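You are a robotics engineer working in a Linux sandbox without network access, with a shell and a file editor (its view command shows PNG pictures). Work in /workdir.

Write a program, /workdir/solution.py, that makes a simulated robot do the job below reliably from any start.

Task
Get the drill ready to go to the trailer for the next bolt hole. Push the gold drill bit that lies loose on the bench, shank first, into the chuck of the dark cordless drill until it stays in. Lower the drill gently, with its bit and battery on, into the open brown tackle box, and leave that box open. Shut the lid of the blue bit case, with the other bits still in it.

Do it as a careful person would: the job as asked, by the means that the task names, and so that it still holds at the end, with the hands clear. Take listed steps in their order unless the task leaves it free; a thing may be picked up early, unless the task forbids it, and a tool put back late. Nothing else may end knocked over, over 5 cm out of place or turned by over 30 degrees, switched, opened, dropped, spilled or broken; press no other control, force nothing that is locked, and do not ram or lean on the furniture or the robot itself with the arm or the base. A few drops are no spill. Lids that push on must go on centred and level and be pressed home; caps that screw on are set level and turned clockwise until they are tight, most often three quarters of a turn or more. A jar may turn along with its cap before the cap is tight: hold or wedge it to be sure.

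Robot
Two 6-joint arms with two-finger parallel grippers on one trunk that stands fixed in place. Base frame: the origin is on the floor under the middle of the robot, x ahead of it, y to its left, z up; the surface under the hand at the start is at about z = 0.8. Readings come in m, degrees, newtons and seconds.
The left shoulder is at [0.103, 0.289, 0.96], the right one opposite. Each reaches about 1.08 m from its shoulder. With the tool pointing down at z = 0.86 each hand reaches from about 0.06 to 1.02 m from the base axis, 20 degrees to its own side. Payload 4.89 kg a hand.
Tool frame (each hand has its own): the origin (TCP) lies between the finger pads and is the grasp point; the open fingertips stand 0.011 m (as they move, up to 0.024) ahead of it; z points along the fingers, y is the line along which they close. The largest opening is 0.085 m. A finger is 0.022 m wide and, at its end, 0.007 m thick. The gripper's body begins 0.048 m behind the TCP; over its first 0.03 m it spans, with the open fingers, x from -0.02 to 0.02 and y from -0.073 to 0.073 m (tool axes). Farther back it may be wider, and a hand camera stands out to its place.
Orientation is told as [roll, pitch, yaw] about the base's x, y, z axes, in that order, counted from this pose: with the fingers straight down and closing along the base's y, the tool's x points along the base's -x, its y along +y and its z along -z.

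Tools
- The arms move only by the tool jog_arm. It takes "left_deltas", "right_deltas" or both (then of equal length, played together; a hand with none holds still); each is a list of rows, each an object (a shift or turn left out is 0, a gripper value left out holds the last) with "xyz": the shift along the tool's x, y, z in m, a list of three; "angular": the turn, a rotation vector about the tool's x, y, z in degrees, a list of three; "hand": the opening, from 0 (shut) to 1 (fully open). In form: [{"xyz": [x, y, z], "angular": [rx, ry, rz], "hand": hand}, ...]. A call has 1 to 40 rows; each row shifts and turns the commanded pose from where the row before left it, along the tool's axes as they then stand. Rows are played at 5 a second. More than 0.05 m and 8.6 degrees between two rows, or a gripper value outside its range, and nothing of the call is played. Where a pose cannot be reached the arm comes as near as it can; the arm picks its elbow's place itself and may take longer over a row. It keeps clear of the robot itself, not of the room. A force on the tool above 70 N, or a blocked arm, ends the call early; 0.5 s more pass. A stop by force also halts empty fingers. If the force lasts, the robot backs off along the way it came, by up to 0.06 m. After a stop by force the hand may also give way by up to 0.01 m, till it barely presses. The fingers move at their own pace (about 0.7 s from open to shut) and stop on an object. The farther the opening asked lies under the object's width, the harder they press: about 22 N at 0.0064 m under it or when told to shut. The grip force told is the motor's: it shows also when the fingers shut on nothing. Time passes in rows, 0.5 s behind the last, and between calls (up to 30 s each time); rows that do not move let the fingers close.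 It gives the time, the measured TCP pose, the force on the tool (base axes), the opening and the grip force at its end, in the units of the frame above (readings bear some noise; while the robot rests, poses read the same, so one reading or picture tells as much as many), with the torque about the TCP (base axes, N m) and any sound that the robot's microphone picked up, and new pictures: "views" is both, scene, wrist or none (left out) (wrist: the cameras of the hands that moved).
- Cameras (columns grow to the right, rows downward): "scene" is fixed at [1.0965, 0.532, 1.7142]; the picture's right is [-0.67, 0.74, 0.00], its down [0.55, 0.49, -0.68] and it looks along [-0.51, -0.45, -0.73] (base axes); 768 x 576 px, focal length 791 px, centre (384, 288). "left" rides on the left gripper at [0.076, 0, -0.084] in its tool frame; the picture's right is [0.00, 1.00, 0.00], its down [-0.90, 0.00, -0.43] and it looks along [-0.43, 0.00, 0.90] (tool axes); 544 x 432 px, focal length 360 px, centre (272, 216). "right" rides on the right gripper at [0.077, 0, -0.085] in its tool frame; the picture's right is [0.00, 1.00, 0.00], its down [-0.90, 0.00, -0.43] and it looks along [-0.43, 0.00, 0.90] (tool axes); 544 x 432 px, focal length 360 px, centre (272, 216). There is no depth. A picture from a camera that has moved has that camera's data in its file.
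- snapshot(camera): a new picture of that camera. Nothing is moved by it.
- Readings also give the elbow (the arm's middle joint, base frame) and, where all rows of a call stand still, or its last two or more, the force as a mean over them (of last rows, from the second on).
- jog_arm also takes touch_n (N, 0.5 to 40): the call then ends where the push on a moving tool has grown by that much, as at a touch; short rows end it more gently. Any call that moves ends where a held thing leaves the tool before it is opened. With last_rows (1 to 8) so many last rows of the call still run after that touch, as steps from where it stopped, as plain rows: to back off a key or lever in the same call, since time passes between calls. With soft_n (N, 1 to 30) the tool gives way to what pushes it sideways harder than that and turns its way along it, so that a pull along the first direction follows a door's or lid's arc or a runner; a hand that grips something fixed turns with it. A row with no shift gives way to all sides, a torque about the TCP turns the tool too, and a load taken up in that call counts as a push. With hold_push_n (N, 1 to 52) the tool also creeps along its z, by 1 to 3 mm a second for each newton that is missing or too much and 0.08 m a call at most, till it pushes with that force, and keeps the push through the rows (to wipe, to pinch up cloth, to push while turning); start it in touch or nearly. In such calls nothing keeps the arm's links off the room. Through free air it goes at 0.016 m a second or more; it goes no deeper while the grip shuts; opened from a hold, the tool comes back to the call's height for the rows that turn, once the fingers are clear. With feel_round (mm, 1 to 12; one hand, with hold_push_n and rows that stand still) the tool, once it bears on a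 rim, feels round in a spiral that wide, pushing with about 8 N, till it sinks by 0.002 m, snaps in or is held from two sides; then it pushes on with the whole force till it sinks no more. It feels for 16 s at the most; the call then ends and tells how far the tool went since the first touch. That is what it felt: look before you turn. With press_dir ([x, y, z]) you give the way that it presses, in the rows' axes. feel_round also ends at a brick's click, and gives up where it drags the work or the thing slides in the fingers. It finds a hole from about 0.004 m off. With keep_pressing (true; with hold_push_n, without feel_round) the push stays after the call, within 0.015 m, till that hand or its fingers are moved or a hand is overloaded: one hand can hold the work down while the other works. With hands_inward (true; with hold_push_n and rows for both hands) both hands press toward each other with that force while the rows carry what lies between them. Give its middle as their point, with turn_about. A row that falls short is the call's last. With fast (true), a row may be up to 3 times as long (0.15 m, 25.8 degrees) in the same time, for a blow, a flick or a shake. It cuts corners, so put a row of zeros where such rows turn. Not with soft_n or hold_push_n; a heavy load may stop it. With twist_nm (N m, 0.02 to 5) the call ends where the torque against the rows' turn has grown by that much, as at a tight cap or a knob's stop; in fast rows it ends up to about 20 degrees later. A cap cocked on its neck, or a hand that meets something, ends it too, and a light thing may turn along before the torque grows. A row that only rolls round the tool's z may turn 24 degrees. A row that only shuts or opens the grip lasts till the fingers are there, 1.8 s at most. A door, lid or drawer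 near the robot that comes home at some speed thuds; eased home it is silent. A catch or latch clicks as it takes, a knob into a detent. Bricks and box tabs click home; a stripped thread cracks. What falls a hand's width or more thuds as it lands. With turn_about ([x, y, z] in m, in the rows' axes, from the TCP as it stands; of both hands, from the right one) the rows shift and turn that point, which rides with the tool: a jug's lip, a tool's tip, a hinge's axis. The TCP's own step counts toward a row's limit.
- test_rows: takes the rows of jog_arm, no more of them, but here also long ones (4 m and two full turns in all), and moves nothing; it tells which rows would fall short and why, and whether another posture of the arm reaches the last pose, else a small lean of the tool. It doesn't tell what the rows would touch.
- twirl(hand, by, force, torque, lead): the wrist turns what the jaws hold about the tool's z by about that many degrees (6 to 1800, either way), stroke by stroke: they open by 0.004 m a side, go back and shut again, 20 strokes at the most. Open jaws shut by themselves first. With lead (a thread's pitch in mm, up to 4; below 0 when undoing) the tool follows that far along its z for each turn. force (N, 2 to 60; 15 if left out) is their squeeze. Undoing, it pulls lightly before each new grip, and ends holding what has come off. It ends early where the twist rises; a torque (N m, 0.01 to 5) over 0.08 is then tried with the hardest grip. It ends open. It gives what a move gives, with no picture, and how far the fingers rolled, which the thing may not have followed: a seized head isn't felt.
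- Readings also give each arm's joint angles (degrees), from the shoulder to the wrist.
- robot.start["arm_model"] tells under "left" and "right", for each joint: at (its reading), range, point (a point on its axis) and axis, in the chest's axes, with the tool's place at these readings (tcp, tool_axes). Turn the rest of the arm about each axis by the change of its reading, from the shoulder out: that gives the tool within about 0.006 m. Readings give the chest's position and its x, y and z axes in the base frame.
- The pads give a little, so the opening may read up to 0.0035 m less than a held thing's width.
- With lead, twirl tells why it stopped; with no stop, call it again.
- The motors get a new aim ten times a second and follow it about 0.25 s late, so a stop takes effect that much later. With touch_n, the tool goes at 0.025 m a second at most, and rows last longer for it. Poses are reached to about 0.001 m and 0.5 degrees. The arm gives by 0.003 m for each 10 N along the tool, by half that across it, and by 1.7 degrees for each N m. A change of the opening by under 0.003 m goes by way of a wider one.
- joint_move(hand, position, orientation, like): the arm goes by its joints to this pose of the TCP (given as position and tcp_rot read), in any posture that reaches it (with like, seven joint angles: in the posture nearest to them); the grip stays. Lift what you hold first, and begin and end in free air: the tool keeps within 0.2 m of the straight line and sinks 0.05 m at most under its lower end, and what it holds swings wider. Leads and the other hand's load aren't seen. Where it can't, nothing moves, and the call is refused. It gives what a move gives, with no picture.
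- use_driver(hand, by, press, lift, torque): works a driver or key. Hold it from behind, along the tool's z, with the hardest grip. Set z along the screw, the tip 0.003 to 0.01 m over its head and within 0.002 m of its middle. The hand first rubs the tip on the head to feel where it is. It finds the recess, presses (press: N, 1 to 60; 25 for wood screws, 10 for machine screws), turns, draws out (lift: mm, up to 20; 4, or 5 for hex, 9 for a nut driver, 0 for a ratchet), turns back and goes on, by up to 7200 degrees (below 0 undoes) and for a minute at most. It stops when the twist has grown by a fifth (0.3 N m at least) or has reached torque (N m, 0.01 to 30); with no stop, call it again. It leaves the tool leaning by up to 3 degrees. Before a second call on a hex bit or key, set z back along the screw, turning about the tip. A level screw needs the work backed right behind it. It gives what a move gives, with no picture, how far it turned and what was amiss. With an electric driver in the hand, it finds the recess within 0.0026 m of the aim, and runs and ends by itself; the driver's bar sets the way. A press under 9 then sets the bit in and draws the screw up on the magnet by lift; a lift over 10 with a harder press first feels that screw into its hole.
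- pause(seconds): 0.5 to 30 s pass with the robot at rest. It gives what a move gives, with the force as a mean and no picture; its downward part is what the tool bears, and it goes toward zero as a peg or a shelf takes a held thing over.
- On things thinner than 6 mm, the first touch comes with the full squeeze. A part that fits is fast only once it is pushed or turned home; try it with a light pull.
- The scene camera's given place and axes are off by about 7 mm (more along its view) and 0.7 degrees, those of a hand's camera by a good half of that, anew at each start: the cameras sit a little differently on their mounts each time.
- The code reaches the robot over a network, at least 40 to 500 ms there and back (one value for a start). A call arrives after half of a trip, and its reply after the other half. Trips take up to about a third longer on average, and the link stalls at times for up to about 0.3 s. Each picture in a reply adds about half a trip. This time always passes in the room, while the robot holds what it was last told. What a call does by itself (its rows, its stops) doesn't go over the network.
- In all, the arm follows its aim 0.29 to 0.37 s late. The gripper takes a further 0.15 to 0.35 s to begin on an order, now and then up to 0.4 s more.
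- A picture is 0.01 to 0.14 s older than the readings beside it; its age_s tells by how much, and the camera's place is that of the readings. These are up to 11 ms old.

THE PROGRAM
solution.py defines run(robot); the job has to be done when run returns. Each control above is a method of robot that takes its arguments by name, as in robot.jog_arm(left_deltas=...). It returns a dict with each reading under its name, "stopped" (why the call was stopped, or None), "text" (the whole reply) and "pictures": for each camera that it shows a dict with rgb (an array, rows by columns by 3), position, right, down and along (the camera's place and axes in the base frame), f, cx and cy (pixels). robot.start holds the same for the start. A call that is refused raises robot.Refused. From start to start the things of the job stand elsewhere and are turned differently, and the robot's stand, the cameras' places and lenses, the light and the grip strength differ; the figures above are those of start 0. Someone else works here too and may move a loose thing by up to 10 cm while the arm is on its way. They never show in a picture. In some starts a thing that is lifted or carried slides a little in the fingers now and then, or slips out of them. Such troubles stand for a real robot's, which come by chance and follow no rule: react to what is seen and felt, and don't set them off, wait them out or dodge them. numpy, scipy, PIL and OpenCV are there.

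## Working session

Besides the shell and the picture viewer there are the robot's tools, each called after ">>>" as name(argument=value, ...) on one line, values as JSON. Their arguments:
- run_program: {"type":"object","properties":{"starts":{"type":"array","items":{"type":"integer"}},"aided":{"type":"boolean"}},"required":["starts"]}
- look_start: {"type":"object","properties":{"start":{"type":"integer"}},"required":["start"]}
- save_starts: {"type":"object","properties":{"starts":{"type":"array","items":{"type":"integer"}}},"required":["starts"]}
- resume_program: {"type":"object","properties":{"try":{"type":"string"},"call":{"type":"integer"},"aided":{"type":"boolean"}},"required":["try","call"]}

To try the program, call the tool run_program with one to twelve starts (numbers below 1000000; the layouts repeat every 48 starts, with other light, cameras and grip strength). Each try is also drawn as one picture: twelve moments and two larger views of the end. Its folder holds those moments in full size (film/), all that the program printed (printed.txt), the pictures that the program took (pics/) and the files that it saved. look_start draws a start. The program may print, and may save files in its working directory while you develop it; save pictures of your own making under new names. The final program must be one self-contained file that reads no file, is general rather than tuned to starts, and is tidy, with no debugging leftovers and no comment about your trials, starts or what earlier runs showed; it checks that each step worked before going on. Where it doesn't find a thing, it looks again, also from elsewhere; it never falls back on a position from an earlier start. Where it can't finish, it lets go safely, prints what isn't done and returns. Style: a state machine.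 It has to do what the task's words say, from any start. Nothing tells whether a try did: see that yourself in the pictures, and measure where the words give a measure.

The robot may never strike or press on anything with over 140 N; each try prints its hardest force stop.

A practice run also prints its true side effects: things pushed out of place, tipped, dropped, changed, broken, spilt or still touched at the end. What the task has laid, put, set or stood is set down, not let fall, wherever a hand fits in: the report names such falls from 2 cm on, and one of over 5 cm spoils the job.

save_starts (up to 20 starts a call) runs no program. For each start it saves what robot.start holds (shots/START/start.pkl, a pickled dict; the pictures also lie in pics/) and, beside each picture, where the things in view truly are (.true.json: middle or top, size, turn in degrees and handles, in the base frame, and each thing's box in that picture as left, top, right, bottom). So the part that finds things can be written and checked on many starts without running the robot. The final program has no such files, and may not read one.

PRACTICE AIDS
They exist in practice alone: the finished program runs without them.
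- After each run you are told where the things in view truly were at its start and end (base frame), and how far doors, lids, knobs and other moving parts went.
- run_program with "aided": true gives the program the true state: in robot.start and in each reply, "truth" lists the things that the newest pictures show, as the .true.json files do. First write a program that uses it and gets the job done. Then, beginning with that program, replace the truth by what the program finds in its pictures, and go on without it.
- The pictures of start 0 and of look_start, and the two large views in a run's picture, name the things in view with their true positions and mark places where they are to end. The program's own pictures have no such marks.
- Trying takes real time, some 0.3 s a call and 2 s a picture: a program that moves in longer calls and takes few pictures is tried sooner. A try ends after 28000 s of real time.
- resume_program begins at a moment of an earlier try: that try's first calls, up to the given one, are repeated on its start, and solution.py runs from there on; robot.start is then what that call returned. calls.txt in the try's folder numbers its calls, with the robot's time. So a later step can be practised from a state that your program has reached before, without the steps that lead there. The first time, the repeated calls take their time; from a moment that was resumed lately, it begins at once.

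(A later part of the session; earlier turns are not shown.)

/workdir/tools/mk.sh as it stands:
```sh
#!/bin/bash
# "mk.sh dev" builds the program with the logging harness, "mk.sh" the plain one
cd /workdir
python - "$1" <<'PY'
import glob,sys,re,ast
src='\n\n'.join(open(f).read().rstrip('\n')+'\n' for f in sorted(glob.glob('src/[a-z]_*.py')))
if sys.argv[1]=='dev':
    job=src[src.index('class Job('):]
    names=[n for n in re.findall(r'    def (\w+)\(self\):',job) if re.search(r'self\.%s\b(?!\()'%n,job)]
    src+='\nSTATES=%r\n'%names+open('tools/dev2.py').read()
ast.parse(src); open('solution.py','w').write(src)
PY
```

View /workdir/runs/068_start929841/film.png

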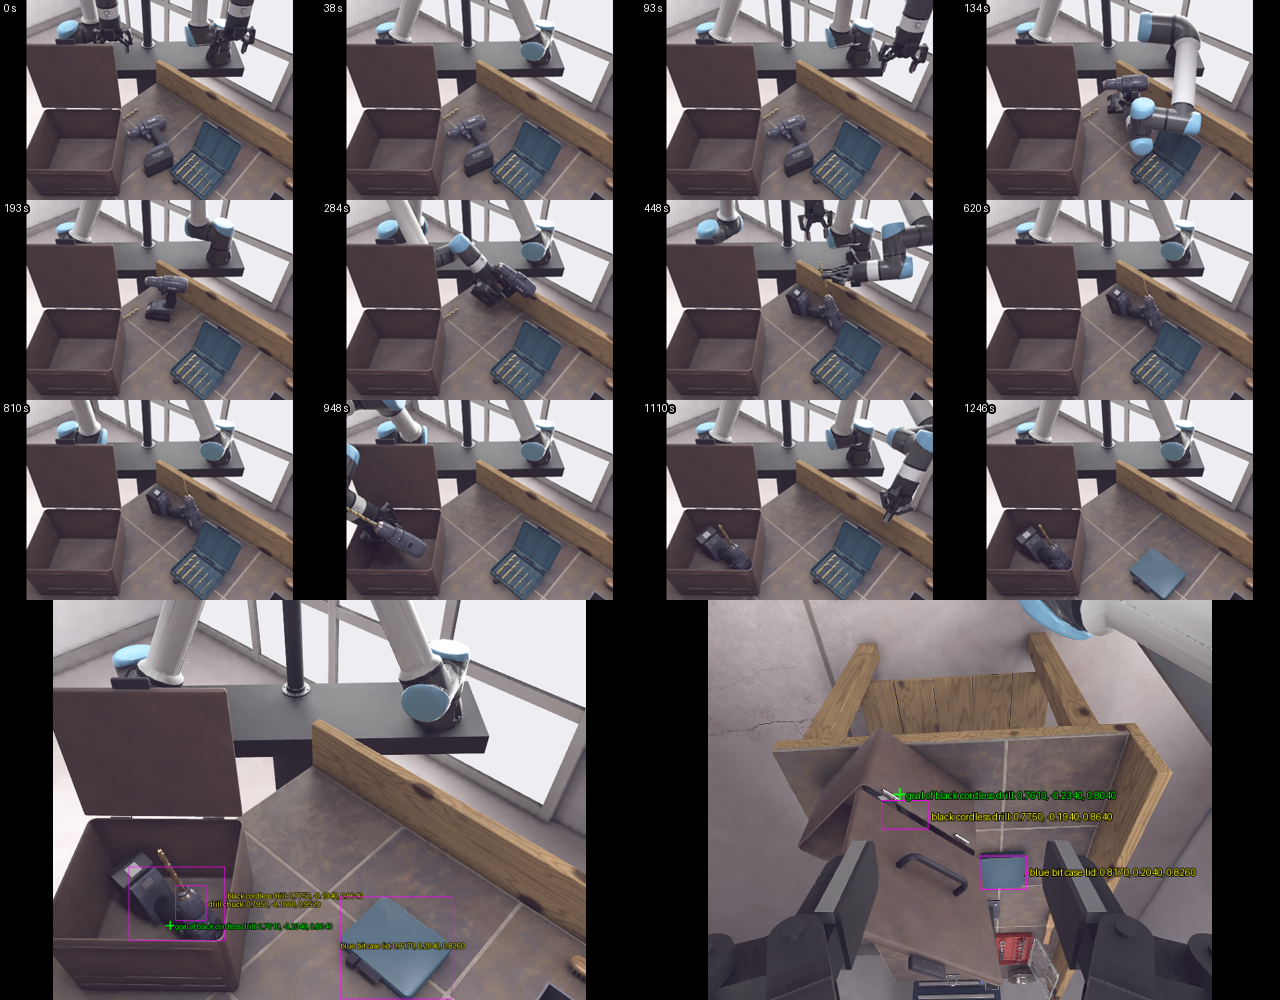

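View /workdir/tmp/ends_068.png

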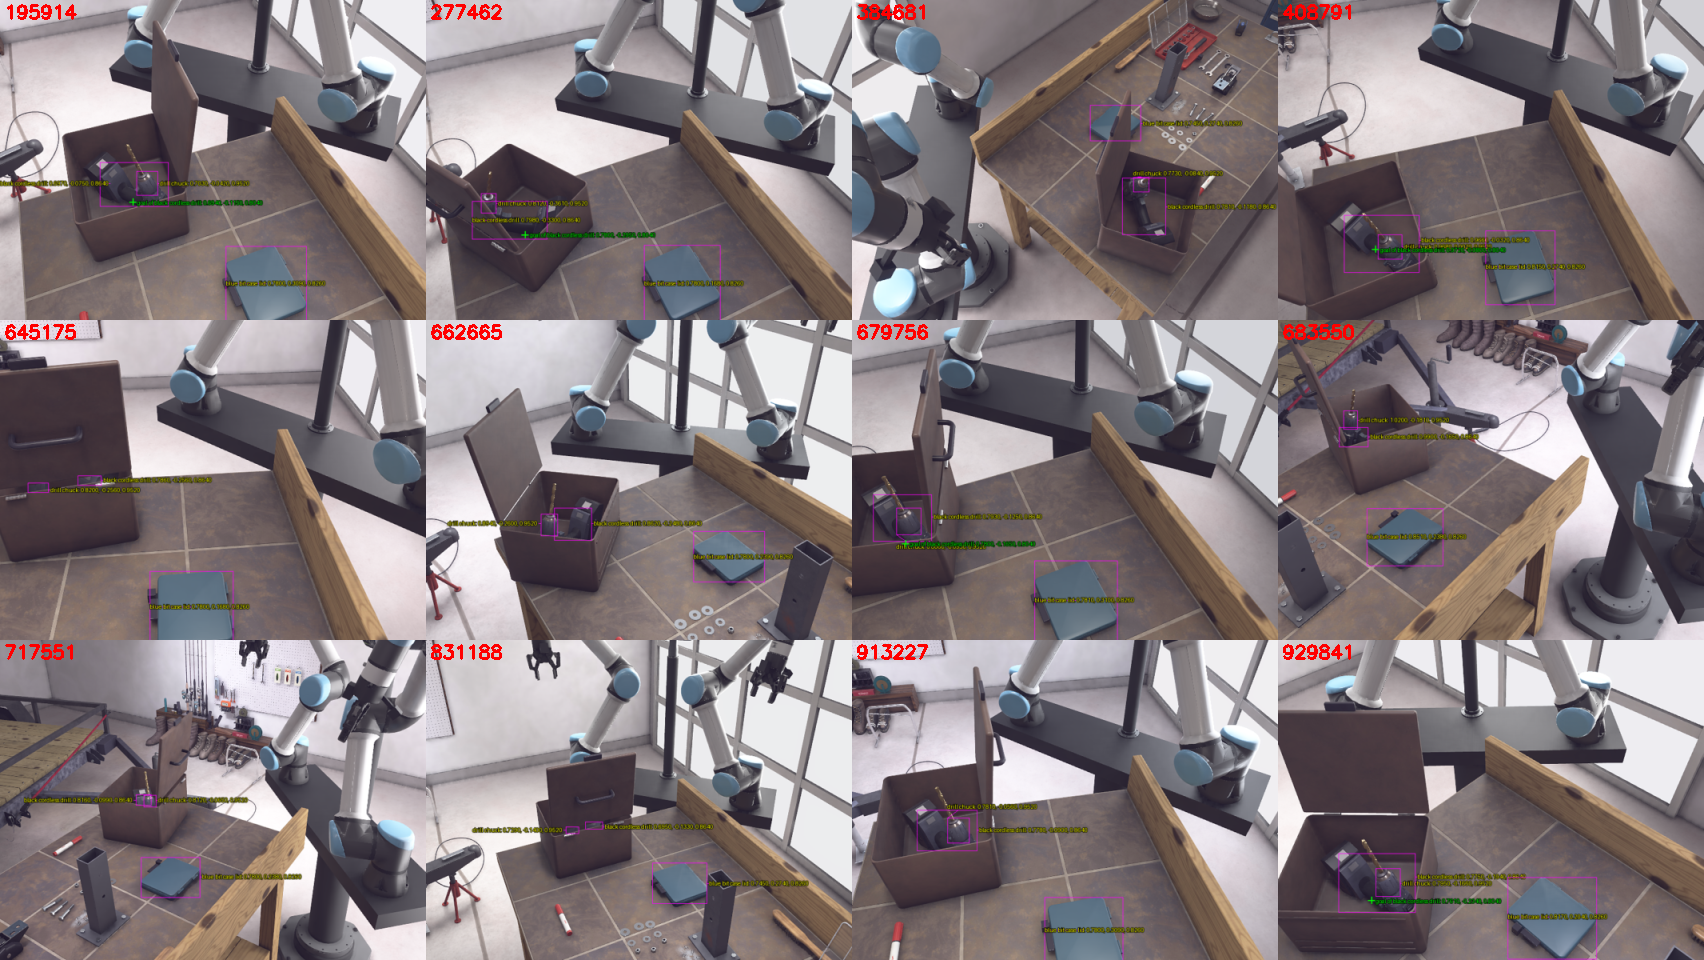

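```bash
cd /workdir && ls runs/068_start929841/pics/*.png | xargs -n1 basename | sed 's/.png//' | tr '\n' ' '; echo; awk 'NR>=215 && NR<=300 {printf "%s:%s%s ", $1,$2,($4=="jog_arm"?"":substr($4,1,1))}' runs/068_start929841/calls.txt; tools/mk.sh dev
```

```text
000_left 000_right 000_scene 013_left 018_left 023_left 028_right 033_right 038_right 053_left 055_right 071_right 094_left 099_left 104_left 108_right 113_right 117_right 131_right 133_left 146_left 163_left 168_left 172_left 176_right 181_right 185_right 196_left 198_right 204_left 214_left 216_right 222_right 227_right 261_left 265_left 270_left 274_right 278_right 282_right 288_left 292_left 296_left 301_right 305_right 309_right 314_left 318_left 322_left 326_right 330_right 335_right 340_left 344_left 349_left 353_right 357_right 361_right 366_left 370_left 374_left 378_right 382_right 386_right 392_left 396_left 400_left 404_right 409_right 413_right 418_left 422_left 426_left 431_right 435_right 439_right 450_right 452_left 465_left 494_left 498_left 502_left 506_right 510_right 514_right 522_left 530_right 541_left 543_right 560_left 564_left 569_left 573_right 577_right 581_right 588_left 596_right 
215:501.8 216:505.4 217:508.3 218:511.1 219:513.9 220:515.0p 221:515.2s 222:517.8 223:520.2 224:521.4p 225:521.5s 226:524.5 227:527.2 228:528.4p 229:528.6s 230:531.6 231:534.4 232:535.6p 233:535.8s 234:538.3 235:540.7 236:541.9p 237:542.0s 238:545.0 239:548.0 240:549.1p 241:549.3s 242:552.3 243:555.2 244:558.7 245:566.2p 246:566.4s 247:569.0 248:571.4 249:572.6p 250:572.7s 251:575.8 252:578.6 253:579.7p 254:579.9s 255:583.0 256:585.8 257:586.9p 258:587.1s 259:589.7 260:592.1 261:593.2p 262:593.4s 263:596.3 264:599.1 265:600.3p 266:600.4s 267:603.5 268:606.3 269:619.8p 270:620.0s 271:622.6 272:625.0 273:626.1p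 274:626.2s 275:629.2 276:632.0 277:633.1p 278:633.3s 279:636.4 280:639.2 281:640.4p 282:640.5s 283:643.1 284:645.5 285:646.7p 286:646.9s 287:649.9 288:652.8 289:653.9p 290:654.1s 291:657.1 292:660.0 293:667.3 294:674.9p 295:675.1s 296:677.6 297:680.1 298:681.2p 299:681.3s 300:684.3 
```

>>> run_program(starts=[929841])

```text
start 929841: the program ran to its end; ended at 1624 s after 730 calls; force stops 0; side effects: none; picture: runs/069_start929841/film.png
truly, at the start (base frame, m): drill chuck middle [0.627, -0.05, 0.828], turned to -2.0 degrees (shut 0.0, open 360.0); black cordless drill middle [0.65, 0.042, 0.832], turned -154.0 degrees; tackle box top [0.761, -0.234, 0.804], turned 178.0 degrees; blue bit case lid middle [0.739, 0.282, 0.888], turned to 112.0 degrees (shut 0.0, open 112.0); tackle box lid middle [0.619, -0.228, 1.136], turned to 98.0 degrees (shut 0.0, open 98.0); large drill bit middle [0.505, -0.081, 0.805], turned -135.0 degrees; drill speed switch middle [0.563, -0.001, 0.826], slid to 0.0 (shut 0.0, open 0.01); drill clutch ring middle [0.611, -0.017, 0.828], turned to 0.0 degrees (shut 0.0, open 120.0); drill direction switch middle [0.627, 0.026, 0.835], slid to 0.005 (shut -0.005, open 0.005); drill trigger middle [0.653, 0.016, 0.831], slid to -0.0 (shut 0.0, open 0.008); brown tackle box middle [0.757, -0.233, 0.895], turned 178.0 degrees
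truly, at the end (base frame, m): drill chuck middle [0.562, 0.188, 0.948], turned to 0.4 degrees (shut 0.0, open 360.0); black cordless drill middle [0.542, 0.16, 0.86], turned -36.0 degrees; tackle box top [0.761, -0.234, 0.804], turned 178.0 degrees; blue bit case lid middle [0.739, 0.282, 0.888], turned to 112.0 degrees (shut 0.0, open 112.0)
truly, parts that move: drill chuck turns from 0 (shut) to 360 (open) degrees: -2 at the start, -2 to 0.5 on the way, 0.4 at the end; blue bit case lid turns from 0 (shut) to 112 (open) degrees: 112 at the start, 112 to 112 on the way, 112 at the end; tackle box lid turns from 0 (shut) to 98 (open) degrees: 98 at the start, 98 to 98 on the way, 98 at the end; drill speed switch slides from 0 (shut) to 10 (open) mm: 0 at the start, 0 to 0 on the way, 0 at the end; drill clutch ring turns from 0 (shut) to 120 (open) degrees: 0 at the start, 0 to 0 on the way, 0 at the end; drill direction switch slides from -5 (shut) to 5 (open) mm: 5 at the start, 5 to 5 on the way, 5 at the end; drill trigger slides from 0 (shut) to 8 (open) mm: -0 at the start, -0 to -0 on the way, -0 at the end; blue bit case latch slides from 0 (shut) to 22 (open) mm: 0 at the start, 0 to 0 on the way, 0 at the end
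no way to go on was found / Setback: no way to go on was found / Setback: no way to go on was found / Setback: no way to go on was found / Setback: no way to go on was found / Setback: no way to go on was found / Setback: no way to go on was found / Setback: no way to go on was found / Setback: no way to go on was found / Setback: no way to go on was found / Not done: lower the drill into the box; shut the bit case. / calls 730 setbacks 14 t 1624
```

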